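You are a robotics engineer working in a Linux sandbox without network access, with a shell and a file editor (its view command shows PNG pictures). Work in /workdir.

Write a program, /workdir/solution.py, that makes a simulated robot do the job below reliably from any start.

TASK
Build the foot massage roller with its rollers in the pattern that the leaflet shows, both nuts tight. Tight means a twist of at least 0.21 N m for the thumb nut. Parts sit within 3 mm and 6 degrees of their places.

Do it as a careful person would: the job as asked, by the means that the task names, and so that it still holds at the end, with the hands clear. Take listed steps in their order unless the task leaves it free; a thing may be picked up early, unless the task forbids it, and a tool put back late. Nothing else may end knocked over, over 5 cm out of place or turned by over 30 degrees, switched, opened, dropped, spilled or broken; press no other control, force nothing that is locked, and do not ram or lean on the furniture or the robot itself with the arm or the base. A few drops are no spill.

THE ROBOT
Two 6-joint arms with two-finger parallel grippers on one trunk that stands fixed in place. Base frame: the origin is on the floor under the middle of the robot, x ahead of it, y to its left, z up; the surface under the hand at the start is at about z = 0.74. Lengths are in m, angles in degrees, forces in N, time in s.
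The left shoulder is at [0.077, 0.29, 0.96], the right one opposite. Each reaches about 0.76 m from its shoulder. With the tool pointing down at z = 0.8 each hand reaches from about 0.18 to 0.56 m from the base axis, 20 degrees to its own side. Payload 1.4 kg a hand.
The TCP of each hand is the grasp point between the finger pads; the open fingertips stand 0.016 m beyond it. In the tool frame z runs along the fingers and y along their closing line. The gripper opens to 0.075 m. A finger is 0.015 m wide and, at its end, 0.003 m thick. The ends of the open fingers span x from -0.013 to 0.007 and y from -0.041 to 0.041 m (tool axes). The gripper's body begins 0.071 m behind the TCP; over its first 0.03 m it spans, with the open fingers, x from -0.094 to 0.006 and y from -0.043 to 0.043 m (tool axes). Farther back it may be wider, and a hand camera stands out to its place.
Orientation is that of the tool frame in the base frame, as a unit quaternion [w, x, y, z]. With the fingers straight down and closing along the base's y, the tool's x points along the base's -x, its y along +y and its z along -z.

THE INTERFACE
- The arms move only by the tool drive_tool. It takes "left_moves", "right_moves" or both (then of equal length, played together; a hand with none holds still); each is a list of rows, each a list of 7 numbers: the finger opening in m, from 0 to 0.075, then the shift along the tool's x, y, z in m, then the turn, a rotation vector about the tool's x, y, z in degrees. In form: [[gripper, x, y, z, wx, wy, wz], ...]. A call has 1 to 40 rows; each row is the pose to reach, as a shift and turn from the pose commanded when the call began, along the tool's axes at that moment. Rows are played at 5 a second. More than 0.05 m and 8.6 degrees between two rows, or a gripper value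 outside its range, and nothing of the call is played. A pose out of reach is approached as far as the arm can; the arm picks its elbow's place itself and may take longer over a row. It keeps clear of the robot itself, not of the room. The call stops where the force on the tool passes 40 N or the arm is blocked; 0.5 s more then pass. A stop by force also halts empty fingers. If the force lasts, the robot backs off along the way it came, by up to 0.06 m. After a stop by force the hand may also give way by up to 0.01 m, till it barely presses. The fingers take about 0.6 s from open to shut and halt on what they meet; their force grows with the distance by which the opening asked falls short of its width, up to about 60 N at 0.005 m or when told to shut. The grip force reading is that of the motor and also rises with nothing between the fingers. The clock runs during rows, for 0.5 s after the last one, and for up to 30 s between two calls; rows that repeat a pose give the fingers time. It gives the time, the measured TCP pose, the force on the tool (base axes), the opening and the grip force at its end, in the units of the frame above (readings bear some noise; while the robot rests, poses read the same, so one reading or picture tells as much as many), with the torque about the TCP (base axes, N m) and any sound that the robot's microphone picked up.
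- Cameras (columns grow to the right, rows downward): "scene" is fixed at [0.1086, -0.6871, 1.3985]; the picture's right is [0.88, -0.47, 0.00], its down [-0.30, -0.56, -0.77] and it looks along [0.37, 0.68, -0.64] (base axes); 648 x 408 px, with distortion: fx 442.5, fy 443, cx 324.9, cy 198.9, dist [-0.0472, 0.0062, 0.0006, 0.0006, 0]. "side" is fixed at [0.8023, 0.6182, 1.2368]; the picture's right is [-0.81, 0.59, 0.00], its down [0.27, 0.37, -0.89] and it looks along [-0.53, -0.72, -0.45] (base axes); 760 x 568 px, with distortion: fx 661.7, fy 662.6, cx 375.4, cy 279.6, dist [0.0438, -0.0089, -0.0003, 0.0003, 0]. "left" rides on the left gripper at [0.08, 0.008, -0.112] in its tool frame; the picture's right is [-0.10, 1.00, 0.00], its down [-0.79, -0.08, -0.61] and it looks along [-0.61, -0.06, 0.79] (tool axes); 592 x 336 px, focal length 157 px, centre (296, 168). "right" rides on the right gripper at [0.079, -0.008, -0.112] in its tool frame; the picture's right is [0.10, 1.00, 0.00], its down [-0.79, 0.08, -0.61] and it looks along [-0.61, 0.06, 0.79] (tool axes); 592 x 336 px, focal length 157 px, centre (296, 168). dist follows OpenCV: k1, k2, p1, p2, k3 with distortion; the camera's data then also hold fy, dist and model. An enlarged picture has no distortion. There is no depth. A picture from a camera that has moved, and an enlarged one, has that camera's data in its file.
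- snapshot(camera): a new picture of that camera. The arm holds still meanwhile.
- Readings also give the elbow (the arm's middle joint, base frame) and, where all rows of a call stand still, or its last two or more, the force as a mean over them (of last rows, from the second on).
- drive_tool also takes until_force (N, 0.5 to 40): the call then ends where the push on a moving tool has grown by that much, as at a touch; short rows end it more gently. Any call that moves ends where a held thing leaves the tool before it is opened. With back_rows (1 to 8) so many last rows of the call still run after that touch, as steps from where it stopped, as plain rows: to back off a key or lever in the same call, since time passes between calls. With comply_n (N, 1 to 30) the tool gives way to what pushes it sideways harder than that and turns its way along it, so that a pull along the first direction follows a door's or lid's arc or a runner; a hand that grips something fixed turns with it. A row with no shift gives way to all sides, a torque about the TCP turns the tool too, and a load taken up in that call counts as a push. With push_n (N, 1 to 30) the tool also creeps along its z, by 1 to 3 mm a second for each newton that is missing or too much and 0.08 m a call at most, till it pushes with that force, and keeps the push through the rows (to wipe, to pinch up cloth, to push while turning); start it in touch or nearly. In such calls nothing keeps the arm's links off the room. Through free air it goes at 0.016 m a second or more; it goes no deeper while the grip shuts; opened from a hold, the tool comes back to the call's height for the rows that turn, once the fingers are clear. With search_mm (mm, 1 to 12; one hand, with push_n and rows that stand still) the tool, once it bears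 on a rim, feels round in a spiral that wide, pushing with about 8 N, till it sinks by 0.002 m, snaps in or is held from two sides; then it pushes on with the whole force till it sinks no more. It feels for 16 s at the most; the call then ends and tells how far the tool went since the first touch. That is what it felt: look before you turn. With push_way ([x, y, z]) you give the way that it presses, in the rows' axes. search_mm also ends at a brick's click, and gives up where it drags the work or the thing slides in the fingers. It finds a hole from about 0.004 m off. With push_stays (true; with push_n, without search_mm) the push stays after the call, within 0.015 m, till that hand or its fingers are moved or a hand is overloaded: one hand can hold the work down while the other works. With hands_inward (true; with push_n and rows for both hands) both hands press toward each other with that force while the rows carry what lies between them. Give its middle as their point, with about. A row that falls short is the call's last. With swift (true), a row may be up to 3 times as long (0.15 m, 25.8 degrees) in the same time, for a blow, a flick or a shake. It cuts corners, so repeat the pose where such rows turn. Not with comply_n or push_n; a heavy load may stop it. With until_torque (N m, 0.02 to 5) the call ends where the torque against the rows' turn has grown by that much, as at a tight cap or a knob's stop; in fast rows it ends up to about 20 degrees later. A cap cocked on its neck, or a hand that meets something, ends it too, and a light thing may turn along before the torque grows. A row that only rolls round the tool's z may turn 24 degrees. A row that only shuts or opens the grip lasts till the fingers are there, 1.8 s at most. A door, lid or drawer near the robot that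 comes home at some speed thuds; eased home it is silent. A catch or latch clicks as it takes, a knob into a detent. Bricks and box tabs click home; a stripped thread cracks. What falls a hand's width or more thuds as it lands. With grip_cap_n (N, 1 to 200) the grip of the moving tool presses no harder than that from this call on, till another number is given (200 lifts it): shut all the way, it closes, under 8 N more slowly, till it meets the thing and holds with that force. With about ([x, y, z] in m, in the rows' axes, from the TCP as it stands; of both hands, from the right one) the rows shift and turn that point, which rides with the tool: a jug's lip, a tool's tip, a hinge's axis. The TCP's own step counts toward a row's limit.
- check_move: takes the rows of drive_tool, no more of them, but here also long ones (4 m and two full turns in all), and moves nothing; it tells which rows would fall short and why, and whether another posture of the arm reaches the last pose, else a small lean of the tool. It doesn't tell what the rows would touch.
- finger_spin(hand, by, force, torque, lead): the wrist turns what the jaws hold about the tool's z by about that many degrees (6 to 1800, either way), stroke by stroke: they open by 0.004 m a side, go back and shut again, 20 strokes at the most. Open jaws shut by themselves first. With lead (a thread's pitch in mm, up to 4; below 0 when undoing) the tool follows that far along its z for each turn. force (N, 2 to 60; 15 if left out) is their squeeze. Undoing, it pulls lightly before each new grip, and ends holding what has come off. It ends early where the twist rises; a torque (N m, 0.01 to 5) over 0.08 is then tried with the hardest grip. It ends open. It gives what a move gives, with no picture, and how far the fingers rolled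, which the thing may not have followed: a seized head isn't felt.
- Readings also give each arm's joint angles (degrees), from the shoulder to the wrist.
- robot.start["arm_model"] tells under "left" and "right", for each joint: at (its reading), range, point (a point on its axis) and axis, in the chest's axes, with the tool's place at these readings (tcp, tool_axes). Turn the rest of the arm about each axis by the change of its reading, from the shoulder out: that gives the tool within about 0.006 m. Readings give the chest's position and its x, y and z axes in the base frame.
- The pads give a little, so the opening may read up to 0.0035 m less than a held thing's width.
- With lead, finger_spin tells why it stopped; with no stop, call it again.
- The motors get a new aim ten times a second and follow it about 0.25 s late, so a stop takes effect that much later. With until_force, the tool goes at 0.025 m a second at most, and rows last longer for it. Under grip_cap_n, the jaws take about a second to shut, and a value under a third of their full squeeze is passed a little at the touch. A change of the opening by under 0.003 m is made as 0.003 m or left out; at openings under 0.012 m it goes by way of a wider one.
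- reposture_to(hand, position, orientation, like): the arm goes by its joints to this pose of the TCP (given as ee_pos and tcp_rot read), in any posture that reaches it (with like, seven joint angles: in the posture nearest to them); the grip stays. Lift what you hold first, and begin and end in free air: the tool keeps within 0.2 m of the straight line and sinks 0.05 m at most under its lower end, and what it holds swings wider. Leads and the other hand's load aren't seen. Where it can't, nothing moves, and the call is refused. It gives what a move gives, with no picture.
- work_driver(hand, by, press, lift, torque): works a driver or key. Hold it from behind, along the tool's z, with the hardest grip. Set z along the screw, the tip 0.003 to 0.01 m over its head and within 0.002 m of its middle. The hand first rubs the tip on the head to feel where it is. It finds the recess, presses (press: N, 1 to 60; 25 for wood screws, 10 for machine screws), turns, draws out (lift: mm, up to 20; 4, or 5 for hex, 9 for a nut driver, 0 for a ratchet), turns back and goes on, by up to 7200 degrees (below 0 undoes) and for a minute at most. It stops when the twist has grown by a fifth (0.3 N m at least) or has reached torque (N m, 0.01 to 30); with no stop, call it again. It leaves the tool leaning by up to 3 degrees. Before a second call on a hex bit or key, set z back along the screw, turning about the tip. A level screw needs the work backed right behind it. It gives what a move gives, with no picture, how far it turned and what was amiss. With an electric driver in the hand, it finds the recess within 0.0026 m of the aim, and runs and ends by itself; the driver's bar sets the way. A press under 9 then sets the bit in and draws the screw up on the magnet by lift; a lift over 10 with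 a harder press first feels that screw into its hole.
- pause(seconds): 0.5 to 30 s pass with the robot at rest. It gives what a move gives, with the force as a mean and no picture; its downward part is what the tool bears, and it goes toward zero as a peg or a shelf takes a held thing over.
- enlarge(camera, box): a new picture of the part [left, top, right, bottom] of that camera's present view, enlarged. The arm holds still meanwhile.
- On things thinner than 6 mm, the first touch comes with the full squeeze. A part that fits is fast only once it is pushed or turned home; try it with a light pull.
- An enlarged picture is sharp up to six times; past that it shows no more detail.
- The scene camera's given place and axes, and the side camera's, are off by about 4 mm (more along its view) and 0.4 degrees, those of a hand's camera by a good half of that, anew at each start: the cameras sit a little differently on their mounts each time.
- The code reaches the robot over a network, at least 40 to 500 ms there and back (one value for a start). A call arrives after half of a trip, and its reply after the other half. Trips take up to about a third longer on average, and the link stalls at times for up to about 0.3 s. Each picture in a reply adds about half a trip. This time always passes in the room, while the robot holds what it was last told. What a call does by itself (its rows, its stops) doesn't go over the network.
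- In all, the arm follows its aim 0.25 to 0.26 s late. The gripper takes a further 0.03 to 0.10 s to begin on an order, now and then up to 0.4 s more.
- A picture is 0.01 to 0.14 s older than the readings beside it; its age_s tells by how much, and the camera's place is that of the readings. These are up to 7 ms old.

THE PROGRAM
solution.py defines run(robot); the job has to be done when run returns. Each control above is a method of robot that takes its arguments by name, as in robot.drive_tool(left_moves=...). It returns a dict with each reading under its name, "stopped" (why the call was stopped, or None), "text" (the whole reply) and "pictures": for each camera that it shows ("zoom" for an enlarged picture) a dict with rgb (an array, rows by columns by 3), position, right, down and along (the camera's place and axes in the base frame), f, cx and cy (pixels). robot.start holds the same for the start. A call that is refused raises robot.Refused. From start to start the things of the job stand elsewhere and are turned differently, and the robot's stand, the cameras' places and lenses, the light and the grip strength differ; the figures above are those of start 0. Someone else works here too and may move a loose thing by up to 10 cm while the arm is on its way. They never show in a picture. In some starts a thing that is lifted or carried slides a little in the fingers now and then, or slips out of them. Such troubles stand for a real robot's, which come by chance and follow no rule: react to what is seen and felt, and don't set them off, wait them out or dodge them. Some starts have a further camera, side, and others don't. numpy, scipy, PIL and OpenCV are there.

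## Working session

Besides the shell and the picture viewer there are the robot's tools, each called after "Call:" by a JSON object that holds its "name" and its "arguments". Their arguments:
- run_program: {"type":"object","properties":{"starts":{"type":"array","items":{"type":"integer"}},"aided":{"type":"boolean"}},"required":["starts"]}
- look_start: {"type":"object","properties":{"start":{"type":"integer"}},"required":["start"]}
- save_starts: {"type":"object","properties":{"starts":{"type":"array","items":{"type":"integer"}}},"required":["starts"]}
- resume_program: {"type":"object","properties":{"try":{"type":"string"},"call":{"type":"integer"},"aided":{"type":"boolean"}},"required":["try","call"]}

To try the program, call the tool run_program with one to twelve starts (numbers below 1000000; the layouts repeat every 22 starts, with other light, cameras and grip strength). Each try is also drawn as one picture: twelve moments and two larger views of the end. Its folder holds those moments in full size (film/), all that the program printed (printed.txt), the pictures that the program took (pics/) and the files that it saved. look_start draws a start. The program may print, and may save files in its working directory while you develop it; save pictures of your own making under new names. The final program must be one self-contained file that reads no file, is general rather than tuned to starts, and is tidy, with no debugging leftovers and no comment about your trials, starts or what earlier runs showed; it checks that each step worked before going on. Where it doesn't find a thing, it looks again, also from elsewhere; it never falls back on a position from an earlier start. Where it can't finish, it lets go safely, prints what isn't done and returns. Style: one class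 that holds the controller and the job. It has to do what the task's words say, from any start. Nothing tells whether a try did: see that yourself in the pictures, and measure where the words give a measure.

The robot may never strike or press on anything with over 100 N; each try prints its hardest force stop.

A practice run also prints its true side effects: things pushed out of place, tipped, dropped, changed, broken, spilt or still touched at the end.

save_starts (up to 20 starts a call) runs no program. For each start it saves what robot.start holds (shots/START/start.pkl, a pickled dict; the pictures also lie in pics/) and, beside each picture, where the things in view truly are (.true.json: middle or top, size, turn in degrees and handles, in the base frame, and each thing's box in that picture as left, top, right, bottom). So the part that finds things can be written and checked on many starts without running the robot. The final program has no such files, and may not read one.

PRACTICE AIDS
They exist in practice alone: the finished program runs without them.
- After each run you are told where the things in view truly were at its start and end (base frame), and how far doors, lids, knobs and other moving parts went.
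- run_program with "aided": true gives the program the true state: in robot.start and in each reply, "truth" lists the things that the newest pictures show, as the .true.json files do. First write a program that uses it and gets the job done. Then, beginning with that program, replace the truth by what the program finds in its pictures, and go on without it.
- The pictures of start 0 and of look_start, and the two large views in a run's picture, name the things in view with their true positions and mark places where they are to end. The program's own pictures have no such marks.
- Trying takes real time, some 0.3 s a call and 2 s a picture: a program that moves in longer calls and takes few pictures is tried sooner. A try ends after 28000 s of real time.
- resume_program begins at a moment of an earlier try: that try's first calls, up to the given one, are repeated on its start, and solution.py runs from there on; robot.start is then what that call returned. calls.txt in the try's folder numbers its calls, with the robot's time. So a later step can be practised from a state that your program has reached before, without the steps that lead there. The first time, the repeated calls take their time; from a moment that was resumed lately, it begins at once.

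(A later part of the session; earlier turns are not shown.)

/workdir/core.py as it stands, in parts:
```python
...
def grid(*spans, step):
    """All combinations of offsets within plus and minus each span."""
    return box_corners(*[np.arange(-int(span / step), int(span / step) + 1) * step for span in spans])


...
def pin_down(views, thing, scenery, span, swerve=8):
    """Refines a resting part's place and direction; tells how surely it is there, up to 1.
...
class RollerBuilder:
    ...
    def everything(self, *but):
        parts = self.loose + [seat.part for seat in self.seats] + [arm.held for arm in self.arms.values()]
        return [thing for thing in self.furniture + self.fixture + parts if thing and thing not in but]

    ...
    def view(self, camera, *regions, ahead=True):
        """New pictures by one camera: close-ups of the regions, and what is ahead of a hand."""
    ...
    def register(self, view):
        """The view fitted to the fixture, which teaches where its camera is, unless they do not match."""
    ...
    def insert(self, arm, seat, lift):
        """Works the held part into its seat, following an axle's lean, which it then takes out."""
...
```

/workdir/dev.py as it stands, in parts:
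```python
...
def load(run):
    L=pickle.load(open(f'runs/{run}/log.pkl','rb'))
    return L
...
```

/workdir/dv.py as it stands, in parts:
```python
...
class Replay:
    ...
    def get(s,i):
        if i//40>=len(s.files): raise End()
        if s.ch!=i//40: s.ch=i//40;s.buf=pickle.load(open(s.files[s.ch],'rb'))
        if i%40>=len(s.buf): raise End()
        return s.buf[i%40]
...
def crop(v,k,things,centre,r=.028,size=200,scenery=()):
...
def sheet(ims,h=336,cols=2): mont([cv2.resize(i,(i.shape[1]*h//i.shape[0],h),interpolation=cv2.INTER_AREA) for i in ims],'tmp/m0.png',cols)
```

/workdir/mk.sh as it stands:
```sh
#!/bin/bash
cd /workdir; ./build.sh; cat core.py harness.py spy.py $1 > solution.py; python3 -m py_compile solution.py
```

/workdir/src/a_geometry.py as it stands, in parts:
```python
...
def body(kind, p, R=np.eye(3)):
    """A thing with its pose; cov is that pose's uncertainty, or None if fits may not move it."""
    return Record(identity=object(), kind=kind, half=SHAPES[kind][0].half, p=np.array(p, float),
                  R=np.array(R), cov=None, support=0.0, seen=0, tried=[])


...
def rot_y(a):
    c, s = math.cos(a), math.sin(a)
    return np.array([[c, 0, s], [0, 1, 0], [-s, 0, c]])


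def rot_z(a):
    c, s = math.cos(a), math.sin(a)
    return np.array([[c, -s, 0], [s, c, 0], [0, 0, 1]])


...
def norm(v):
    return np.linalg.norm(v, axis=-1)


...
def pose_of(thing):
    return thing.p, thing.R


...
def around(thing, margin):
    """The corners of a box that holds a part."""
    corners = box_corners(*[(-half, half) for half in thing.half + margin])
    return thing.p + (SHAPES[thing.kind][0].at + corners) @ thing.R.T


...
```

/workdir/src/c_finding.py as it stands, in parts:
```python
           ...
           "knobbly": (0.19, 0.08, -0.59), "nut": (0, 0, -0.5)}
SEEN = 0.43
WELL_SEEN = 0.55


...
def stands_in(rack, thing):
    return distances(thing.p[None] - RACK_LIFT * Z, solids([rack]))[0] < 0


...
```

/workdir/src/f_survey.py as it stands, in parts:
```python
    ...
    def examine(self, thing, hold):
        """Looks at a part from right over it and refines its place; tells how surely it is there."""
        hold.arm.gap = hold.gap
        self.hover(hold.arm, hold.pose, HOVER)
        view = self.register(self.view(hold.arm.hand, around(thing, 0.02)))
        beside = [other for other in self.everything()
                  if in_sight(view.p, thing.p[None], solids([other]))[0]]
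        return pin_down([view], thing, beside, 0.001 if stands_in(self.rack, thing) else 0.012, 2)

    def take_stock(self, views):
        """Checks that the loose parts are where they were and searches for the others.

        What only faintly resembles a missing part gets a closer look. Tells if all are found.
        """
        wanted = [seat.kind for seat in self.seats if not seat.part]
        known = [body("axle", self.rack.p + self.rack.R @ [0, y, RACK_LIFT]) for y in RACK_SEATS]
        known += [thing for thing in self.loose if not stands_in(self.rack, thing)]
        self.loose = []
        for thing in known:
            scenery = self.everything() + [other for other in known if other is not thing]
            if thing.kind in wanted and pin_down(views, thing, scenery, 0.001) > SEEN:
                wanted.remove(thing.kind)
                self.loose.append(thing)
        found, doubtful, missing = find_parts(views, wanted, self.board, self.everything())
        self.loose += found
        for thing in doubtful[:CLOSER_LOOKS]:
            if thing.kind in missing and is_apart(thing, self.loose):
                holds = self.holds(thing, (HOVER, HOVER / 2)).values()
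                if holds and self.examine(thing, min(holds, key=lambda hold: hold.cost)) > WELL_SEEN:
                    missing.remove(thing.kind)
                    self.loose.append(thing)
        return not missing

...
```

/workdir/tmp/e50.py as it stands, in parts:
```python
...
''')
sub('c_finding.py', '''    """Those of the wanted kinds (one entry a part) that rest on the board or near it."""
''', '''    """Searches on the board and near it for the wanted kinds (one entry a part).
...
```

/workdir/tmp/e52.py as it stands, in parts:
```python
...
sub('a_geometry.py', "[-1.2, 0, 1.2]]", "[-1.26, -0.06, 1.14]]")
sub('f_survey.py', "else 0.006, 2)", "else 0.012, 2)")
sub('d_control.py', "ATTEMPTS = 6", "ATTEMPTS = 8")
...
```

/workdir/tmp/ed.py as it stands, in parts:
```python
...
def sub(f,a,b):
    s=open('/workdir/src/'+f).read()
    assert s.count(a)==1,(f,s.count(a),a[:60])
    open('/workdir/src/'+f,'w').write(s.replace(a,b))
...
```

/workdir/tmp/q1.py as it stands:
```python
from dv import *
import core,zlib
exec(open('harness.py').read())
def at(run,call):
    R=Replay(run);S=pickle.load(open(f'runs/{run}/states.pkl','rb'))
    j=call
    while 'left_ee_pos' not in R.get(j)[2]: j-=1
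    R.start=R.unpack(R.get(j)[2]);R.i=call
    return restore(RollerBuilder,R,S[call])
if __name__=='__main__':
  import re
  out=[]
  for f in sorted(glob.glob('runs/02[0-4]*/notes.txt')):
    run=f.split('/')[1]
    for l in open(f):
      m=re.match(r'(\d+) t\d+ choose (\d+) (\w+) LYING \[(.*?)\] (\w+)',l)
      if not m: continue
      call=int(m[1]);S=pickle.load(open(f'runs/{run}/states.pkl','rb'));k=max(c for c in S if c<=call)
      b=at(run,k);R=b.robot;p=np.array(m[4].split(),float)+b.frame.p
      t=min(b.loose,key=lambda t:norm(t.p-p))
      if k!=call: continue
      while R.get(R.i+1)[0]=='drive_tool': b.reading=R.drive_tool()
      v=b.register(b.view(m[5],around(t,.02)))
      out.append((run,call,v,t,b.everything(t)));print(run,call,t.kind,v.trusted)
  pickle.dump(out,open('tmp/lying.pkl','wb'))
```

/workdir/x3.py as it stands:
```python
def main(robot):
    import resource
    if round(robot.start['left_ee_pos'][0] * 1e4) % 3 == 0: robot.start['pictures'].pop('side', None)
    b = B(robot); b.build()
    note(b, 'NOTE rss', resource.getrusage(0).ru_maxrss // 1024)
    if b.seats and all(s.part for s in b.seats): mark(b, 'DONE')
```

```bash
cd /workdir; cat > tmp/w11.py <<'E'
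import sys; sys.path.insert(0,'tmp')
from q1 import *
import re
out=[]
for f in sorted(glob.glob('runs/03[1-5]*/notes.txt')+glob.glob('runs/04[12]*/notes.txt')):
    run=f.split('/')[1];St=pickle.load(open(f'runs/{run}/states.pkl','rb'))
    for l in open(f):
      m=re.match(r'(\d+) t\d+ choose (\d+) (ribbed) LYING \[(.*?)\] (\w+)',l)
      if not m: continue
      call=int(m[1])
      if run[:2]=='04':
        k=min(c for c in St if c>call);b=at(run,k);b.robot.i=call;b.arms['left'].held=None;t=body('ribbed',(.2064,.3482,.754),rot_z(.02)@rot_y(math.pi/2));b.loose=[x for x in b.loose if x.kind!='ribbed']
      elif call not in St: continue
      else:
        b=at(run,call);p=np.array(m[4].split(),float)+b.frame.p
        t=min(b.loose,key=lambda t:norm(t.p-p))
      R=b.robot
      while R.get(R.i+1)[0]=='drive_tool': b.reading=R.drive_tool()
      v=b.register(b.view(m[5],around(t,.02)))
      for p in v.pictures: p.fields={}
      out.append((run,call,v,t,b.everything(t)))
pickle.dump(out,open('tmp/ribs.pkl','wb'));print(len(out))
E
./py tmp/w11.py; cat > tmp/w12.py <<'E'
import sys; sys.path.insert(0,'tmp')
from q1 import *
ims=[]
for run,call,v,t,sc in pickle.load(open('tmp/ribs.pkl','rb')):
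    G=[body(t.kind,t.p+s,t.R) for s in grid(.008,.008,0,step=.007)]
    S=sorted([(pin_down([v],g,sc,.004,2),g) for g in G],key=lambda e:-e[0])
    sec=[e for e in S if norm(e[1].p-S[0][1].p)>.003][0]
    print(run[1:3],run[9:],'%.2f'%S[0][0],((S[0][1].p-t.p)*1e3)[:2].round(),'%.2f'%sec[0],((sec[1].p-t.p)*1e3)[:2].round())
    ims.append(crop(v,1,[S[0][1]],S[0][1].p,.028,170))
sheet(ims,170,8)
E
./py tmp/w12.py
```

```text
26
32 46 0.58 [-1.  2.] 0.58 [2. 2.]
32 46 0.71 [ 1. -1.] 0.51 [-0.  7.]
32 53 0.68 [ 0. -2.] 0.46 [-1.  2.]
32 53 0.70 [ 1. -1.] 0.58 [2. 6.]
32 53 0.70 [-1.  4.] 0.44 [-2. -9.]
32 54 0.74 [-0.  1.] 0.46 [3. 3.]
32 56 0.65 [ 0. -0.] 0.39 [-2.  2.]
32 61 0.74 [-1.  2.] 0.52 [6. 2.]
32 61 0.71 [-1.  1.] 0.48 [6. 1.]
32 63 0.71 [-0. -2.] 0.49 [-1.  4.]
32 65 0.56 [-1. -2.] 0.55 [-2. -9.]
33 46 0.68 [-1.  1.] 0.51 [-0. -3.]
33 46 0.62 [ 0. -0.] 0.56 [  2. -11.]
33 73 0.65 [-1. -3.] 0.43 [-2.  6.]
33 77 0.63 [-1.  2.] 0.52 [ 3. -3.]
34 100 0.59 [-1. -0.] 0.37 [ 1. -3.]
34 102 0.74 [-1. -1.] 0.61 [-7. -0.]
34 102 0.74 [-2.  1.] 0.52 [2. 1.]
34 46 0.62 [ 0. -1.] 0.56 [-1.  9.]
34 46 0.69 [-1.  0.] 0.52 [-2.  7.]
34 74 0.58 [-0.  2.] 0.38 [ 1. -2.]
34 77 0.66 [-1.  3.] 0.50 [ 6. -3.]
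34 80 0.68 [-3.  1.] 0.55 [4. 2.]
34 80 0.74 [-1.  1.] 0.55 [2. 1.]
41 440004 0.57 [-8.  2.] 0.48 [-11.  -0.]
42 440004 0.53 [-3.  1.] 0.48 [12.  1.]
```

View /workdir/tmp/m0.png

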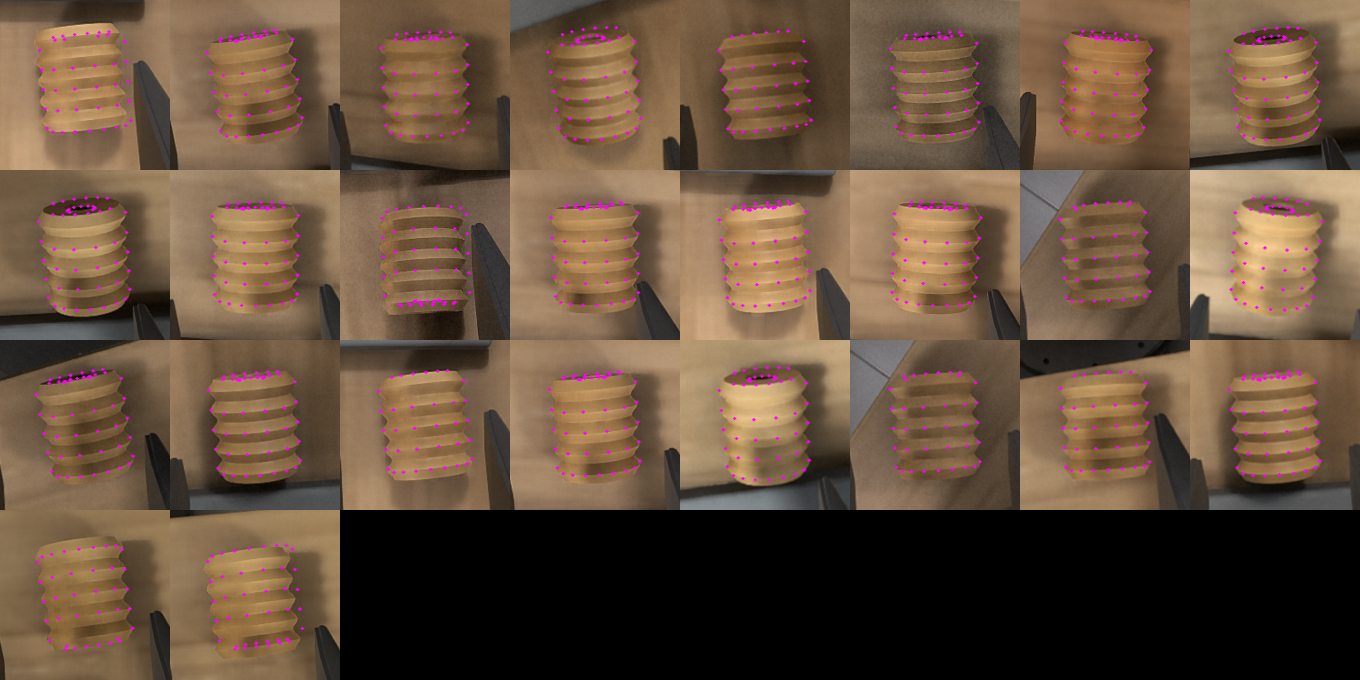

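```bash
cd /workdir/tmp; cat > e53.py <<'E'
from ed import *
sub('f_survey.py', '''        return pin_down([view], thing, beside, 0.001 if stands_in(self.rack, thing) else 0.012, 2)
''', '''        span = 0.001 if stands_in(self.rack, thing) else 0.004
        guesses = [body(thing.kind, p, thing.R) for p in thing.p + grid(2 * span, 2 * span, 0, step=0.007)]
        score, best = max(((pin_down([view], guess, beside, span, 2), guess) for guess in guesses),
                          key=lambda entry: entry[0] - 4 * norm(entry[1].p - thing.p))
        thing.p, thing.R = pose_of(best)
        return score
''')
sub('f_survey.py', "hold.cost)) > WELL_SEEN", "hold.cost)) > FAIRLY_SEEN")
sub('c_finding.py', "SEEN = 0.43\nWELL_SEEN = 0.55\n", "\n# Grades of certainty that a thing is where it has been fitted.\nSEEN, FAIRLY_SEEN, WELL_SEEN = 0.43, 0.49, 0.55\n")
E
python3 e53.py; cd ..; ./mk.sh x3.py; python3 -c "
print([22*(2000+37*l)+l for l in (4,7,12,13,14,15,16,17,18,19,20,21)])"
```

```text
[47260, 49705, 53780, 54595, 55410, 56225, 57040, 57855, 58670, 59485, 60300, 61115]
```

Call:
{"name": "run_program", "arguments": {"starts": [47260,49705,53780,54595,55410,56225,57040,57855,58670,59485,60300,61115]}}

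```text
start 47260: the program ran to its end; ended at 1428 s after 975 calls; force stops 0; side effects: none; picture: runs/043_start47260/film.png
truly, at the start (base frame, m): roller axle middle [0.48, -0.12, 0.814], turned -90.0 degrees; roller axle middle [0.48, -0.168, 0.814], turned -90.0 degrees; roller axle middle [0.48, -0.216, 0.814], turned -90.0 degrees; roller axle middle [0.48, -0.264, 0.814], turned -90.0 degrees; ribbed roller middle [0.502, 0.243, 0.768], turned 11.0 degrees; fluted roller middle [0.423, 0.234, 0.768], turned -13.0 degrees; fluted roller middle [0.258, -0.209, 0.768], turned -163.0 degrees; ribbed roller middle [0.211, 0.349, 0.754], turned 93.0 degrees; knobbly roller middle [0.436, 0.323, 0.768], turned -78.0 degrees; knobbly roller middle [0.388, 0.321, 0.768], turned -112.0 degrees; knobbly roller middle [0.368, -0.24, 0.768], turned 8.0 degrees; knobbly roller middle [0.21, 0.223, 0.754], turned 93.0 degrees; ribbed roller middle [0.301, 0.342, 0.768], turned -112.0 degrees; fluted roller middle [0.435, 0.175, 0.768], turned 5.0 degrees; fluted roller middle [0.432, -0.166, 0.768], turned -46.0 degrees; ribbed roller middle [0.51, 0.308, 0.768], turned 132.0 degrees
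truly, at the end (base frame, m): roller axle middle [0.4, -0.022, 0.817], turned -102.0 degrees; roller axle middle [0.4, 0.012, 0.817], turned -70.0 degrees; roller axle middle [0.4, 0.046, 0.817], turned -80.0 degrees; roller axle middle [0.401, 0.08, 0.817], turned -32.0 degrees; ribbed roller middle [0.401, 0.081, 0.786], turned -62.0 degrees; fluted roller middle [0.401, 0.047, 0.786], turned -82.0 degrees; fluted roller middle [0.399, 0.013, 0.85], turned -153.0 degrees; ribbed roller middle [0.4, -0.022, 0.85], turned 33.0 degrees; knobbly roller middle [0.401, 0.046, 0.818], turned -168.0 degrees; knobbly roller middle [0.4, 0.08, 0.818], turned 170.0 degrees; knobbly roller middle [0.4, 0.012, 0.818], turned 87.0 degrees; knobbly roller middle [0.399, -0.022, 0.818], turned 4.0 degrees; ribbed roller middle [0.4, 0.08, 0.85], turned 159.0 degrees; fluted roller middle [0.401, 0.046, 0.85], turned -66.0 degrees; fluted roller middle [0.4, 0.013, 0.786], turned 4.0 degrees; ribbed roller middle [0.399, -0.022, 0.786], turned 45.0 degrees
The massage roller is built and both nuts are tight.
calls 975 real 5260 cpu 142

start 49705: the program ran to its end; ended at 1260 s after 981 calls; force stops 0; side effects: none; picture: runs/043_start49705/film.png
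truly, at the start (base frame, m): roller axle middle [0.48, -0.27, 0.814], turned -90.0 degrees; roller axle middle [0.48, -0.318, 0.814], turned -90.0 degrees; roller axle middle [0.48, -0.366, 0.814], turned -90.0 degrees; roller axle middle [0.48, -0.414, 0.814], turned -90.0 degrees; ribbed roller middle [0.21, 0.118, 0.754], turned -87.0 degrees; fluted roller middle [0.385, 0.145, 0.768], turned -132.0 degrees; fluted roller middle [0.252, -0.288, 0.768], turned -147.0 degrees; ribbed roller middle [0.484, 0.031, 0.768], turned -163.0 degrees; knobbly roller middle [0.26, 0.063, 0.768], turned 118.0 degrees; knobbly roller middle [0.31, 0.047, 0.768], turned -96.0 degrees; knobbly roller middle [0.42, -0.299, 0.768], turned -86.0 degrees; knobbly roller middle [0.418, 0.237, 0.754], turned 0.0 degrees; ribbed roller middle [0.336, 0.204, 0.768], turned 130.0 degrees; fluted roller middle [0.499, -0.049, 0.768], turned -78.0 degrees; fluted roller middle [0.353, -0.383, 0.768], turned 71.0 degrees; ribbed roller middle [0.496, 0.191, 0.768], turned 42.0 degrees
truly, at the end (base frame, m): roller axle middle [0.4, -0.104, 0.817], turned -65.0 degrees; roller axle middle [0.4, -0.07, 0.817], turned -66.0 degrees; roller axle middle [0.4, -0.138, 0.817], turned -79.0 degrees; roller axle middle [0.4, -0.172, 0.817], turned -79.0 degrees; ribbed roller middle [0.4, -0.172, 0.85], turned -132.0 degrees; fluted roller middle [0.4, -0.104, 0.85], turned 159.0 degrees; fluted roller middle [0.399, -0.138, 0.85], turned -16.0 degrees; ribbed roller middle [0.4, -0.07, 0.786], turned 150.0 degrees; knobbly roller middle [0.399, -0.138, 0.818], turned 140.0 degrees; knobbly roller middle [0.4, -0.104, 0.818], turned -123.0 degrees; knobbly roller middle [0.401, -0.07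, 0.818], turned 9.0 degrees; knobbly roller middle [0.4, -0.172, 0.818], turned 96.0 degrees; ribbed roller middle [0.401, -0.07, 0.85], turned 88.0 degrees; fluted roller middle [0.399, -0.138, 0.786], turned -81.0 degrees; fluted roller middle [0.4, -0.104, 0.786], turned -176.0 degrees; ribbed roller middle [0.399, -0.172, 0.786], turned -5.0 degrees
The massage roller is built and both nuts are tight.
calls 981 real 4908 cpu 142

start 53780: the program ran to its end; ended at 1564 s after 1102 calls; force stops 0; side effects: none; picture: runs/043_start53780/film.png
truly, at the start (base frame, m): roller axle middle [0.58, -0.27, 0.814], turned -90.0 degrees; roller axle middle [0.58, -0.318, 0.814], turned -90.0 degrees; roller axle middle [0.58, -0.366, 0.814], turned -90.0 degrees; roller axle middle [0.58, -0.414, 0.814], turned -90.0 degrees; ribbed roller middle [0.349, 0.003, 0.768], turned 25.0 degrees; fluted roller middle [0.438, 0.155, 0.768], turned 89.0 degrees; fluted roller middle [0.453, -0.368, 0.768], turned 53.0 degrees; ribbed roller middle [0.655, 0.19, 0.754], turned -95.0 degrees; knobbly roller middle [0.509, 0.253, 0.754], turned 172.0 degrees; knobbly roller middle [0.413, 0.078, 0.768], turned 95.0 degrees; knobbly roller middle [0.53, -0.373, 0.768], turned 89.0 degrees; knobbly roller middle [0.383, 0.183, 0.768], turned 71.0 degrees; ribbed roller middle [0.479, 0.091, 0.768], turned -71.0 degrees; fluted roller middle [0.551, 0.019, 0.768], turned 135.0 degrees; fluted roller middle [0.544, -0.423, 0.768], turned 95.0 degrees; ribbed roller middle [0.31, -0.152, 0.754], turned -88.0 degrees
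truly, at the end (base frame, m): roller axle middle [0.501, -0.07, 0.817], turned -79.0 degrees; roller axle middle [0.5, -0.104, 0.817], turned -82.0 degrees; roller axle middle [0.5, -0.138, 0.817], turned -79.0 degrees; roller axle middle [0.5, -0.172, 0.817], turned -75.0 degrees; ribbed roller middle [0.5, -0.069, 0.786], turned 56.0 degrees; fluted roller middle [0.5, -0.137, 0.85], turned 119.0 degrees; fluted roller middle [0.5, -0.103, 0.786], turned 151.0 degrees; ribbed roller middle [0.499, -0.172, 0.85], turned -129.0 degrees; knobbly roller middle [0.499, -0.171, 0.818], turned -54.0 degrees; knobbly roller middle [0.5, -0.104, 0.818], turned 119.0 degrees; knobbly roller middle [0.5, -0.069, 0.818], turned 179.0 degrees; knobbly roller middle [0.5, -0.138, 0.818], turned 93.0 degrees; ribbed roller middle [0.499, -0.171, 0.786], turned -120.0 degrees; fluted roller middle [0.5, -0.104, 0.85], turned 117.0 degrees; fluted roller middle [0.5, -0.138, 0.786], turned 175.0 degrees; ribbed roller middle [0.5, -0.069, 0.85], turned -124.0 degrees
The massage roller is built and both nuts are tight.
calls 1102 real 6370 cpu 144

start 54595: the program ran to its end; ended at 1513 s after 1146 calls; force stops 0; side effects: none; picture: runs/043_start54595/film.png
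truly, at the start (base frame, m): roller axle middle [0.53, -0.17, 0.814], turned -90.0 degrees; roller axle middle [0.53, -0.218, 0.814], turned -90.0 degrees; roller axle middle [0.53, -0.266, 0.814], turned -90.0 degrees; roller axle middle [0.53, -0.314, 0.814], turned -90.0 degrees; ribbed roller middle [0.369, 0.112, 0.768], turned 151.0 degrees; fluted roller middle [0.405, 0.304, 0.768], turned -133.0 degrees; fluted roller middle [0.493, -0.265, 0.768], turned 69.0 degrees; ribbed roller middle [0.538, 0.207, 0.768], turned -41.0 degrees; knobbly roller middle [0.259, 0.206, 0.754], turned -93.0 degrees; knobbly roller middle [0.546, 0.104, 0.768], turned -61.0 degrees; knobbly roller middle [0.403, -0.279, 0.768], turned 151.0 degrees; knobbly roller middle [0.494, 0.266, 0.768], turned 109.0 degrees; ribbed roller middle [0.394, 0.236, 0.768], turned 111.0 degrees; fluted roller middle [0.305, 0.117, 0.768], turned -104.0 degrees; fluted roller middle [0.383, -0.329, 0.768], turned 162.0 degrees; ribbed roller middle [0.455, 0.193, 0.768], turned 20.0 degrees
truly, at the end (base frame, m): roller axle middle [0.45, -0.072, 0.817], turned -101.0 degrees; roller axle middle [0.45, -0.038, 0.817], turned -79.0 degrees; roller axle middle [0.451, -0.004, 0.817], turned -80.0 degrees; roller axle middle [0.451, 0.03, 0.817], turned -32.0 degrees; ribbed roller middle [0.451, 0.03, 0.786], turned 91.0 degrees; fluted roller middle [0.451, -0.038, 0.85], turned 140.0 degrees; fluted roller middle [0.451, -0.004, 0.85], turned 149.0 degrees; ribbed roller middle [0.45, -0.072, 0.786], turned -98.0 degrees; knobbly roller middle [0.45, -0.072, 0.818], turned -54.0 degrees; knobbly roller middle [0.451, 0.03, 0.818], turned -119.0 degrees; knobbly roller middle [0.451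, -0.038, 0.818], turned -139.0 degrees; knobbly roller middle [0.451, -0.004, 0.818], turned 48.0 degrees; ribbed roller middle [0.451, -0.072, 0.85], turned 46.0 degrees; fluted roller middle [0.451, -0.004, 0.786], turned -143.0 degrees; fluted roller middle [0.45, -0.038, 0.786], turned -115.0 degrees; ribbed roller middle [0.451, 0.03, 0.85], turned -27.0 degrees
The massage roller is built and both nuts are tight.
calls 1146 real 6074 cpu 112

start 55410: the program ran to its end; ended at 1405 s after 1033 calls; force stops 0; side effects: none; picture: runs/043_start55410/film.png
truly, at the start (base frame, m): roller axle middle [0.48, -0.27, 0.814], turned -90.0 degrees; roller axle middle [0.48, -0.318, 0.814], turned -90.0 degrees; roller axle middle [0.48, -0.366, 0.814], turned -90.0 degrees; roller axle middle [0.48, -0.414, 0.814], turned -90.0 degrees; ribbed roller middle [0.47, 0.108, 0.768], turned -90.0 degrees; fluted roller middle [0.29, 0.17, 0.768], turned -90.0 degrees; fluted roller middle [0.353, -0.434, 0.768], turned 163.0 degrees; ribbed roller middle [0.484, 0.232, 0.754], turned 1.0 degrees; knobbly roller middle [0.497, -0.134, 0.768], turned -74.0 degrees; knobbly roller middle [0.389, 0.073, 0.768], turned 75.0 degrees; knobbly roller middle [0.246, -0.312, 0.768], turned 30.0 degrees; knobbly roller middle [0.35, 0.121, 0.768], turned 68.0 degrees; ribbed roller middle [0.201, 0.027, 0.754], turned 85.0 degrees; fluted roller middle [0.248, 0.177, 0.768], turned -178.0 degrees; fluted roller middle [0.351, -0.286, 0.768], turned 179.0 degrees; ribbed roller middle [0.427, 0.204, 0.768], turned -177.0 degrees
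truly, at the end (base frame, m): roller axle middle [0.4, -0.104, 0.817], turned -79.0 degrees; roller axle middle [0.4, -0.07, 0.817], turned -68.0 degrees; roller axle middle [0.4, -0.138, 0.817], turned -58.0 degrees; roller axle middle [0.4, -0.172, 0.817], turned -79.0 degrees; ribbed roller middle [0.4, -0.171, 0.786], turned -135.0 degrees; fluted roller middle [0.4, -0.104, 0.85], turned -92.0 degrees; fluted roller middle [0.4, -0.137, 0.786], turned -88.0 degrees; ribbed roller middle [0.4, -0.171, 0.85], turned 93.0 degrees; knobbly roller middle [0.401, -0.069, 0.818], turned -45.0 degrees; knobbly roller middle [0.4, -0.103, 0.818], turned 25.0 degrees; knobbly roller middle [0.4, -0.137, 0.818], turned 61.0 degrees; knobbly roller middle [0.4, -0.171, 0.818], turned 97.0 degrees; ribbed roller middle [0.401, -0.07, 0.85], turned -47.0 degrees; fluted roller middle [0.4, -0.138, 0.85], turned -180.0 degrees; fluted roller middle [0.4, -0.103, 0.786], turned -103.0 degrees; ribbed roller middle [0.4, -0.069, 0.786], turned 106.0 degrees
The massage roller is built and both nuts are tight.
calls 1033 real 5539 cpu 135

start 56225: the program ran to its end; ended at 1350 s after 1078 calls; force stops 0; side effects: none; picture: runs/043_start56225/film.png
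truly, at the start (base frame, m): roller axle middle [0.48, -0.27, 0.814], turned -90.0 degrees; roller axle middle [0.48, -0.318, 0.814], turned -90.0 degrees; roller axle middle [0.48, -0.366, 0.814], turned -90.0 degrees; roller axle middle [0.48, -0.414, 0.814], turned -90.0 degrees; ribbed roller middle [0.495, -0.013, 0.768], turned 142.0 degrees; fluted roller middle [0.22, 0.086, 0.754], turned 82.0 degrees; fluted roller middle [0.252, -0.37, 0.768], turned 100.0 degrees; ribbed roller middle [0.286, 0.01, 0.768], turned -37.0 degrees; knobbly roller middle [0.453, 0.106, 0.768], turned -165.0 degrees; knobbly roller middle [0.332, 0.119, 0.768], turned 84.0 degrees; knobbly roller middle [0.431, -0.415, 0.768], turned -53.0 degrees; knobbly roller middle [0.491, 0.209, 0.768], turned 165.0 degrees; ribbed roller middle [0.307, 0.188, 0.768], turned -26.0 degrees; fluted roller middle [0.424, 0.167, 0.768], turned 125.0 degrees; fluted roller middle [0.385, -0.329, 0.768], turned 25.0 degrees; ribbed roller middle [0.552, 0.111, 0.754], turned 78.0 degrees
truly, at the end (base frame, m): roller axle middle [0.4, -0.104, 0.817], turned -78.0 degrees; roller axle middle [0.4, -0.07, 0.817], turned -73.0 degrees; roller axle middle [0.4, -0.138, 0.817], turned -55.0 degrees; roller axle middle [0.4, -0.172, 0.817], turned -79.0 degrees; ribbed roller middle [0.4, -0.07, 0.786], turned 97.0 degrees; fluted roller middle [0.399, -0.138, 0.85], turned 1.0 degrees; fluted roller middle [0.399, -0.138, 0.786], turned 170.0 degrees; ribbed roller middle [0.399, -0.171, 0.786], turned -53.0 degrees; knobbly roller middle [0.399, -0.172, 0.818], turned 135.0 degrees; knobbly roller middle [0.4, -0.104, 0.818], turned 45.0 degrees; knobbly roller middle [0.4, -0.07, 0.818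], turned 50.0 degrees; knobbly roller middle [0.399, -0.138, 0.818], turned 95.0 degrees; ribbed roller middle [0.4, -0.07, 0.85], turned -68.0 degrees; fluted roller middle [0.4, -0.104, 0.85], turned 56.0 degrees; fluted roller middle [0.4, -0.104, 0.786], turned 93.0 degrees; ribbed roller middle [0.399, -0.172, 0.85], turned 160.0 degrees
The massage roller is built and both nuts are tight.
calls 1078 real 5116 cpu 167

start 57040: the program ran to its end; ended at 1552 s after 1144 calls; force stops 0; side effects: none; picture: runs/043_start57040/film.png
truly, at the start (base frame, m): roller axle middle [0.58, -0.12, 0.814], turned -90.0 degrees; roller axle middle [0.58, -0.168, 0.814], turned -90.0 degrees; roller axle middle [0.58, -0.216, 0.814], turned -90.0 degrees; roller axle middle [0.58, -0.264, 0.814], turned -90.0 degrees; ribbed roller middle [0.558, 0.339, 0.768], turned -5.0 degrees; fluted roller middle [0.464, 0.196, 0.768], turned 13.0 degrees; fluted roller middle [0.393, -0.272, 0.768], turned 34.0 degrees; ribbed roller middle [0.526, 0.276, 0.768], turned 7.0 degrees; knobbly roller middle [0.307, 0.118, 0.754], turned 96.0 degrees; knobbly roller middle [0.452, 0.354, 0.768], turned -32.0 degrees; knobbly roller middle [0.45, -0.135, 0.768], turned 167.0 degrees; knobbly roller middle [0.606, 0.152, 0.768], turned -173.0 degrees; ribbed roller middle [0.381, 0.337, 0.768], turned -35.0 degrees; fluted roller middle [0.445, -0.085, 0.768], turned -84.0 degrees; fluted roller middle [0.518, -0.152, 0.768], turned 104.0 degrees; ribbed roller middle [0.452, 0.268, 0.768], turned 138.0 degrees
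truly, at the end (base frame, m): roller axle middle [0.5, -0.022, 0.817], turned -115.0 degrees; roller axle middle [0.5, 0.012, 0.817], turned -105.0 degrees; roller axle middle [0.5, 0.046, 0.817], turned -57.0 degrees; roller axle middle [0.501, 0.08, 0.817], turned -58.0 degrees; ribbed roller middle [0.501, 0.08, 0.85], turned -94.0 degrees; fluted roller middle [0.501, 0.047, 0.786], turned -66.0 degrees; fluted roller middle [0.5, 0.013, 0.85], turned 89.0 degrees; ribbed roller middle [0.501, 0.08, 0.786], turned -66.0 degrees; knobbly roller middle [0.5, -0.021, 0.818], turned 36.0 degrees; knobbly roller middle [0.501, 0.08, 0.818], turned -124.0 degrees; knobbly roller middle [0.5, 0.013, 0.818], turned 137.0 degrees; knobbly roller middle [0.501, 0.046, 0.818], turned 118.0 degrees; ribbed roller middle [0.5, -0.021, 0.85], turned -93.0 degrees; fluted roller middle [0.5, 0.013, 0.786], turned -103.0 degrees; fluted roller middle [0.501, 0.046, 0.85], turned 164.0 degrees; ribbed roller middle [0.5, -0.022, 0.786], turned 63.0 degrees
The massage roller is built and both nuts are tight.
calls 1144 real 5971 cpu 132

start 57855: the program ran to its end; ended at 1475 s after 1036 calls; force stops 0; side effects: none; picture: runs/043_start57855/film.png
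truly, at the start (base frame, m): roller axle middle [0.48, -0.27, 0.814], turned -90.0 degrees; roller axle middle [0.48, -0.318, 0.814], turned -90.0 degrees; roller axle middle [0.48, -0.366, 0.814], turned -90.0 degrees; roller axle middle [0.48, -0.414, 0.814], turned -90.0 degrees; ribbed roller middle [0.221, -0.072, 0.754], turned -89.0 degrees; fluted roller middle [0.22, 0.115, 0.754], turned 96.0 degrees; fluted roller middle [0.417, -0.286, 0.768], turned 132.0 degrees; ribbed roller middle [0.459, 0.178, 0.768], turned 136.0 degrees; knobbly roller middle [0.292, 0.131, 0.768], turned 140.0 degrees; knobbly roller middle [0.299, 0.19, 0.768], turned -137.0 degrees; knobbly roller middle [0.266, -0.331, 0.768], turned 114.0 degrees; knobbly roller middle [0.415, 0.024, 0.768], turned 4.0 degrees; ribbed roller middle [0.501, 0.105, 0.768], turned 57.0 degrees; fluted roller middle [0.496, -0.011, 0.768], turned -164.0 degrees; fluted roller middle [0.347, -0.313, 0.768], turned 177.0 degrees; ribbed roller middle [0.219, -0.006, 0.754], turned 88.0 degrees
truly, at the end (base frame, m): roller axle middle [0.401, -0.07, 0.817], turned -78.0 degrees; roller axle middle [0.4, -0.104, 0.817], turned -64.0 degrees; roller axle middle [0.4, -0.138, 0.817], turned -59.0 degrees; roller axle middle [0.4, -0.172, 0.817], turned -76.0 degrees; ribbed roller middle [0.4, -0.172, 0.85], turned -96.0 degrees; fluted roller middle [0.4, -0.137, 0.85], turned 86.0 degrees; fluted roller middle [0.401, -0.103, 0.85], turned 131.0 degrees; ribbed roller middle [0.401, -0.07, 0.786], turned 61.0 degrees; knobbly roller middle [0.401, -0.103, 0.818], turned 110.0 degrees; knobbly roller middle [0.4, -0.172, 0.818], turned -117.0 degrees; knobbly roller middle [0.401, -0.069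, 0.818], turned -145.0 degrees; knobbly roller middle [0.4, -0.137, 0.818], turned 44.0 degrees; ribbed roller middle [0.4, -0.171, 0.786], turned 8.0 degrees; fluted roller middle [0.4, -0.137, 0.786], turned -152.0 degrees; fluted roller middle [0.4, -0.103, 0.786], turned -127.0 degrees; ribbed roller middle [0.4, -0.069, 0.85], turned 75.0 degrees
The massage roller is built and both nuts are tight.
calls 1036 real 5340 cpu 146

start 58670: the program ran to its end; ended at 1643 s after 1091 calls; force stops 0; side effects: none; picture: runs/043_start58670/film.png
truly, at the start (base frame, m): roller axle middle [0.63, -0.12, 0.814], turned -90.0 degrees; roller axle middle [0.63, -0.168, 0.814], turned -90.0 degrees; roller axle middle [0.63, -0.216, 0.814], turned -90.0 degrees; roller axle middle [0.63, -0.264, 0.814], turned -90.0 degrees; ribbed roller middle [0.367, 0.3, 0.754], turned 90.0 degrees; fluted roller middle [0.572, 0.303, 0.768], turned -75.0 degrees; fluted roller middle [0.555, -0.139, 0.768], turned -17.0 degrees; ribbed roller middle [0.354, 0.179, 0.754], turned -89.0 degrees; knobbly roller middle [0.393, 0.392, 0.754], turned -176.0 degrees; knobbly roller middle [0.471, 0.185, 0.768], turned -9.0 degrees; knobbly roller middle [0.521, -0.247, 0.768], turned 121.0 degrees; knobbly roller middle [0.468, 0.338, 0.768], turned 61.0 degrees; ribbed roller middle [0.454, 0.274, 0.768], turned -33.0 degrees; fluted roller middle [0.608, -0.083, 0.768], turned -149.0 degrees; fluted roller middle [0.408, -0.151, 0.768], turned 84.0 degrees; ribbed roller middle [0.622, 0.345, 0.768], turned -5.0 degrees
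truly, at the end (base frame, m): roller axle middle [0.55, -0.022, 0.817], turned -101.0 degrees; roller axle middle [0.55, 0.012, 0.817], turned -72.0 degrees; roller axle middle [0.55, 0.046, 0.817], turned -55.0 degrees; roller axle middle [0.55, 0.08, 0.817], turned -56.0 degrees; ribbed roller middle [0.551, 0.08, 0.85], turned 44.0 degrees; fluted roller middle [0.55, 0.047, 0.786], turned -87.0 degrees; fluted roller middle [0.55, 0.047, 0.85], turned 50.0 degrees; ribbed roller middle [0.55, -0.022, 0.85], turned -36.0 degrees; knobbly roller middle [0.55, -0.021, 0.818], turned 35.0 degrees; knobbly roller middle [0.551, 0.08, 0.818], turned 10.0 degrees; knobbly roller middle [0.55, 0.013, 0.818], turned 179.0 degrees; knobbly roller middle [0.55, 0.047, 0.818], turned 50.0 degrees; ribbed roller middle [0.55, -0.021, 0.786], turned -35.0 degrees; fluted roller middle [0.55, 0.012, 0.85], turned -145.0 degrees; fluted roller middle [0.55, 0.013, 0.786], turned 64.0 degrees; ribbed roller middle [0.551, 0.08, 0.786], turned 17.0 degrees
The massage roller is built and both nuts are tight.
calls 1091 real 5779 cpu 120

start 59485: the program ran to its end; ended at 1270 s after 1028 calls; force stops 0; side effects: none; picture: runs/043_start59485/film.png
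truly, at the start (base frame, m): roller axle middle [0.53, -0.12, 0.814], turned -90.0 degrees; roller axle middle [0.53, -0.168, 0.814], turned -90.0 degrees; roller axle middle [0.53, -0.216, 0.814], turned -90.0 degrees; roller axle middle [0.53, -0.264, 0.814], turned -90.0 degrees; ribbed roller middle [0.262, 0.249, 0.754], turned -86.0 degrees; fluted roller middle [0.301, 0.349, 0.768], turned 165.0 degrees; fluted roller middle [0.336, -0.14, 0.768], turned -94.0 degrees; ribbed roller middle [0.466, 0.308, 0.768], turned 159.0 degrees; knobbly roller middle [0.384, 0.313, 0.768], turned 128.0 degrees; knobbly roller middle [0.604, 0.28, 0.754], turned 86.0 degrees; knobbly roller middle [0.469, -0.233, 0.768], turned -114.0 degrees; knobbly roller middle [0.529, 0.352, 0.768], turned 14.0 degrees; ribbed roller middle [0.45, 0.181, 0.768], turned -38.0 degrees; fluted roller middle [0.264, -0.089, 0.754], turned -83.0 degrees; fluted roller middle [0.489, -0.152, 0.768], turned -22.0 degrees; ribbed roller middle [0.519, 0.189, 0.768], turned 103.0 degrees
truly, at the end (base frame, m): roller axle middle [0.45, -0.022, 0.817], turned -105.0 degrees; roller axle middle [0.45, 0.013, 0.817], turned -83.0 degrees; roller axle middle [0.45, 0.047, 0.817], turned -79.0 degrees; roller axle middle [0.45, 0.08, 0.817], turned -35.0 degrees; ribbed roller middle [0.45, -0.021, 0.85], turned -18.0 degrees; fluted roller middle [0.45, 0.013, 0.786], turned 55.0 degrees; fluted roller middle [0.45, 0.047, 0.786], turned -46.0 degrees; ribbed roller middle [0.45, 0.08, 0.786], turned 80.0 degrees; knobbly roller middle [0.45, 0.08, 0.818], turned 50.0 degrees; knobbly roller middle [0.45, -0.021, 0.818], turned 6.0 degrees; knobbly roller middle [0.45, 0.047, 0.818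], turned -46.0 degrees; knobbly roller middle [0.45, 0.013, 0.818], turned -76.0 degrees; ribbed roller middle [0.45, 0.08, 0.85], turned -109.0 degrees; fluted roller middle [0.45, 0.013, 0.85], turned -145.0 degrees; fluted roller middle [0.45, 0.047, 0.85], turned 47.0 degrees; ribbed roller middle [0.45, -0.021, 0.786], turned 55.0 degrees
The massage roller is built and both nuts are tight.
calls 1028 real 5013 cpu 136

start 60300: the program ran to its end; ended at 1337 s after 980 calls; force stops 0; side effects: none; picture: runs/043_start60300/film.png
truly, at the start (base frame, m): roller axle middle [0.53, -0.27, 0.814], turned -90.0 degrees; roller axle middle [0.53, -0.318, 0.814], turned -90.0 degrees; roller axle middle [0.53, -0.366, 0.814], turned -90.0 degrees; roller axle middle [0.53, -0.414, 0.814], turned -90.0 degrees; ribbed roller middle [0.544, 0.204, 0.768], turned 161.0 degrees; fluted roller middle [0.486, 0.116, 0.768], turned 11.0 degrees; fluted roller middle [0.313, -0.289, 0.768], turned -94.0 degrees; ribbed roller middle [0.304, 0.112, 0.768], turned -111.0 degrees; knobbly roller middle [0.547, -0.053, 0.768], turned -116.0 degrees; knobbly roller middle [0.464, 0.243, 0.754], turned 2.0 degrees; knobbly roller middle [0.481, -0.342, 0.768], turned -119.0 degrees; knobbly roller middle [0.374, 0.095, 0.768], turned -102.0 degrees; ribbed roller middle [0.264, 0.155, 0.754], turned -84.0 degrees; fluted roller middle [0.389, 0.042, 0.768], turned -138.0 degrees; fluted roller middle [0.488, -0.286, 0.768], turned 4.0 degrees; ribbed roller middle [0.385, 0.161, 0.768], turned 159.0 degrees
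truly, at the end (base frame, m): roller axle middle [0.45, -0.07, 0.817], turned -71.0 degrees; roller axle middle [0.45, -0.104, 0.817], turned -70.0 degrees; roller axle middle [0.45, -0.138, 0.817], turned -56.0 degrees; roller axle middle [0.45, -0.172, 0.817], turned -80.0 degrees; ribbed roller middle [0.45, -0.07, 0.786], turned 89.0 degrees; fluted roller middle [0.45, -0.138, 0.85], turned -33.0 degrees; fluted roller middle [0.45, -0.138, 0.786], turned -28.0 degrees; ribbed roller middle [0.449, -0.171, 0.786], turned -90.0 degrees; knobbly roller middle [0.45, -0.104, 0.818], turned -59.0 degrees; knobbly roller middle [0.45, -0.171, 0.818], turned 34.0 degrees; knobbly roller middle [0.45, -0.07, 0.818], turned -22.0 degrees; knobbly roller middle [0.45, -0.139, 0.818], turned -72.0 degrees; ribbed roller middle [0.45, -0.171, 0.85], turned -42.0 degrees; fluted roller middle [0.45, -0.104, 0.85], turned -109.0 degrees; fluted roller middle [0.45, -0.104, 0.786], turned 90.0 degrees; ribbed roller middle [0.45, -0.07, 0.85], turned 97.0 degrees
The massage roller is built and both nuts are tight.
calls 980 real 5253 cpu 143

start 61115: the program ran to its end; ended at 1314 s after 919 calls; force stops 0; side effects: none; picture: runs/043_start61115/film.png
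truly, at the start (base frame, m): roller axle middle [0.48, -0.17, 0.814], turned -90.0 degrees; roller axle middle [0.48, -0.218, 0.814], turned -90.0 degrees; roller axle middle [0.48, -0.266, 0.814], turned -90.0 degrees; roller axle middle [0.48, -0.314, 0.814], turned -90.0 degrees; ribbed roller middle [0.317, 0.157, 0.768], turned 143.0 degrees; fluted roller middle [0.401, 0.176, 0.768], turned 136.0 degrees; fluted roller middle [0.381, -0.319, 0.768], turned -69.0 degrees; ribbed roller middle [0.303, 0.345, 0.754], turned 179.0 degrees; knobbly roller middle [0.394, 0.342, 0.754], turned 176.0 degrees; knobbly roller middle [0.246, 0.187, 0.768], turned 17.0 degrees; knobbly roller middle [0.343, -0.19, 0.768], turned 106.0 degrees; knobbly roller middle [0.25, 0.123, 0.768], turned 157.0 degrees; ribbed roller middle [0.488, 0.289, 0.768], turned -98.0 degrees; fluted roller middle [0.476, 0.186, 0.768], turned 151.0 degrees; fluted roller middle [0.445, -0.279, 0.768], turned -156.0 degrees; ribbed roller middle [0.409, 0.266, 0.768], turned 145.0 degrees
truly, at the end (base frame, m): roller axle middle [0.4, -0.072, 0.817], turned -97.0 degrees; roller axle middle [0.4, -0.038, 0.817], turned -74.0 degrees; roller axle middle [0.4, -0.003, 0.817], turned -79.0 degrees; roller axle middle [0.4, 0.03, 0.817], turned -46.0 degrees; ribbed roller middle [0.4, 0.03, 0.786], turned 81.0 degrees; fluted roller middle [0.4, -0.038, 0.786], turned 74.0 degrees; fluted roller middle [0.4, -0.003, 0.786], turned 6.0 degrees; ribbed roller middle [0.4, -0.071, 0.85], turned -55.0 degrees; knobbly roller middle [0.4, -0.072, 0.818], turned -1.0 degrees; knobbly roller middle [0.4, -0.038, 0.818], turned 47.0 degrees; knobbly roller middle [0.4, 0.03, 0.818], turned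 175.0 degrees; knobbly roller middle [0.4, -0.003, 0.818], turned 140.0 degrees; ribbed roller middle [0.4, 0.03, 0.85], turned -176.0 degrees; fluted roller middle [0.4, -0.038, 0.85], turned 86.0 degrees; fluted roller middle [0.401, -0.003, 0.85], turned -74.0 degrees; ribbed roller middle [0.4, -0.072, 0.786], turned 66.0 degrees
The massage roller is built and both nuts are tight.
calls 919 real 5152 cpu 126
```

```bash
cd /workdir; cp core.py solution.py; grep -E "SETBACK|DONE|Error|search|relax" runs/043*/notes.txt | sed 's/runs.043_start//; s/.notes.txt//' | cut -c1-110
```

```text
47260:975 t1428 MARK DONE
49705:981 t1260 MARK DONE
53780:618 t811 NOTE relax True
53780:622 t813 NOTE search 11.87 10.95
53780:627 t836 NOTE relax True
53780:631 t838 NOTE search 9.25 11.40
53780:634 t844 SETBACK the rail does not go into its place
53780:1102 t1564 MARK DONE
54595:646 t773 NOTE relax True
54595:650 t775 NOTE search 11.69 12.14
54595:655 t798 NOTE relax True
54595:659 t800 NOTE search 11.18 12.16
54595:662 t806 SETBACK the rail does not go into its place
54595:1146 t1513 MARK DONE
55410:1033 t1405 MARK DONE
56225:208 t226 SETBACK the ribbed is no longer where it was
56225:1078 t1350 MARK DONE
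57040:1144 t1552 MARK DONE
57855:244 t322 SETBACK the fluted is no longer where it was
57855:1036 t1475 MARK DONE
58670:815 t1198 SETBACK the nut is no longer where it was
58670:1091 t1643 MARK DONE
59485:1028 t1270 MARK DONE
60300:980 t1337 MARK DONE
61115:919 t1314 MARK DONE
```

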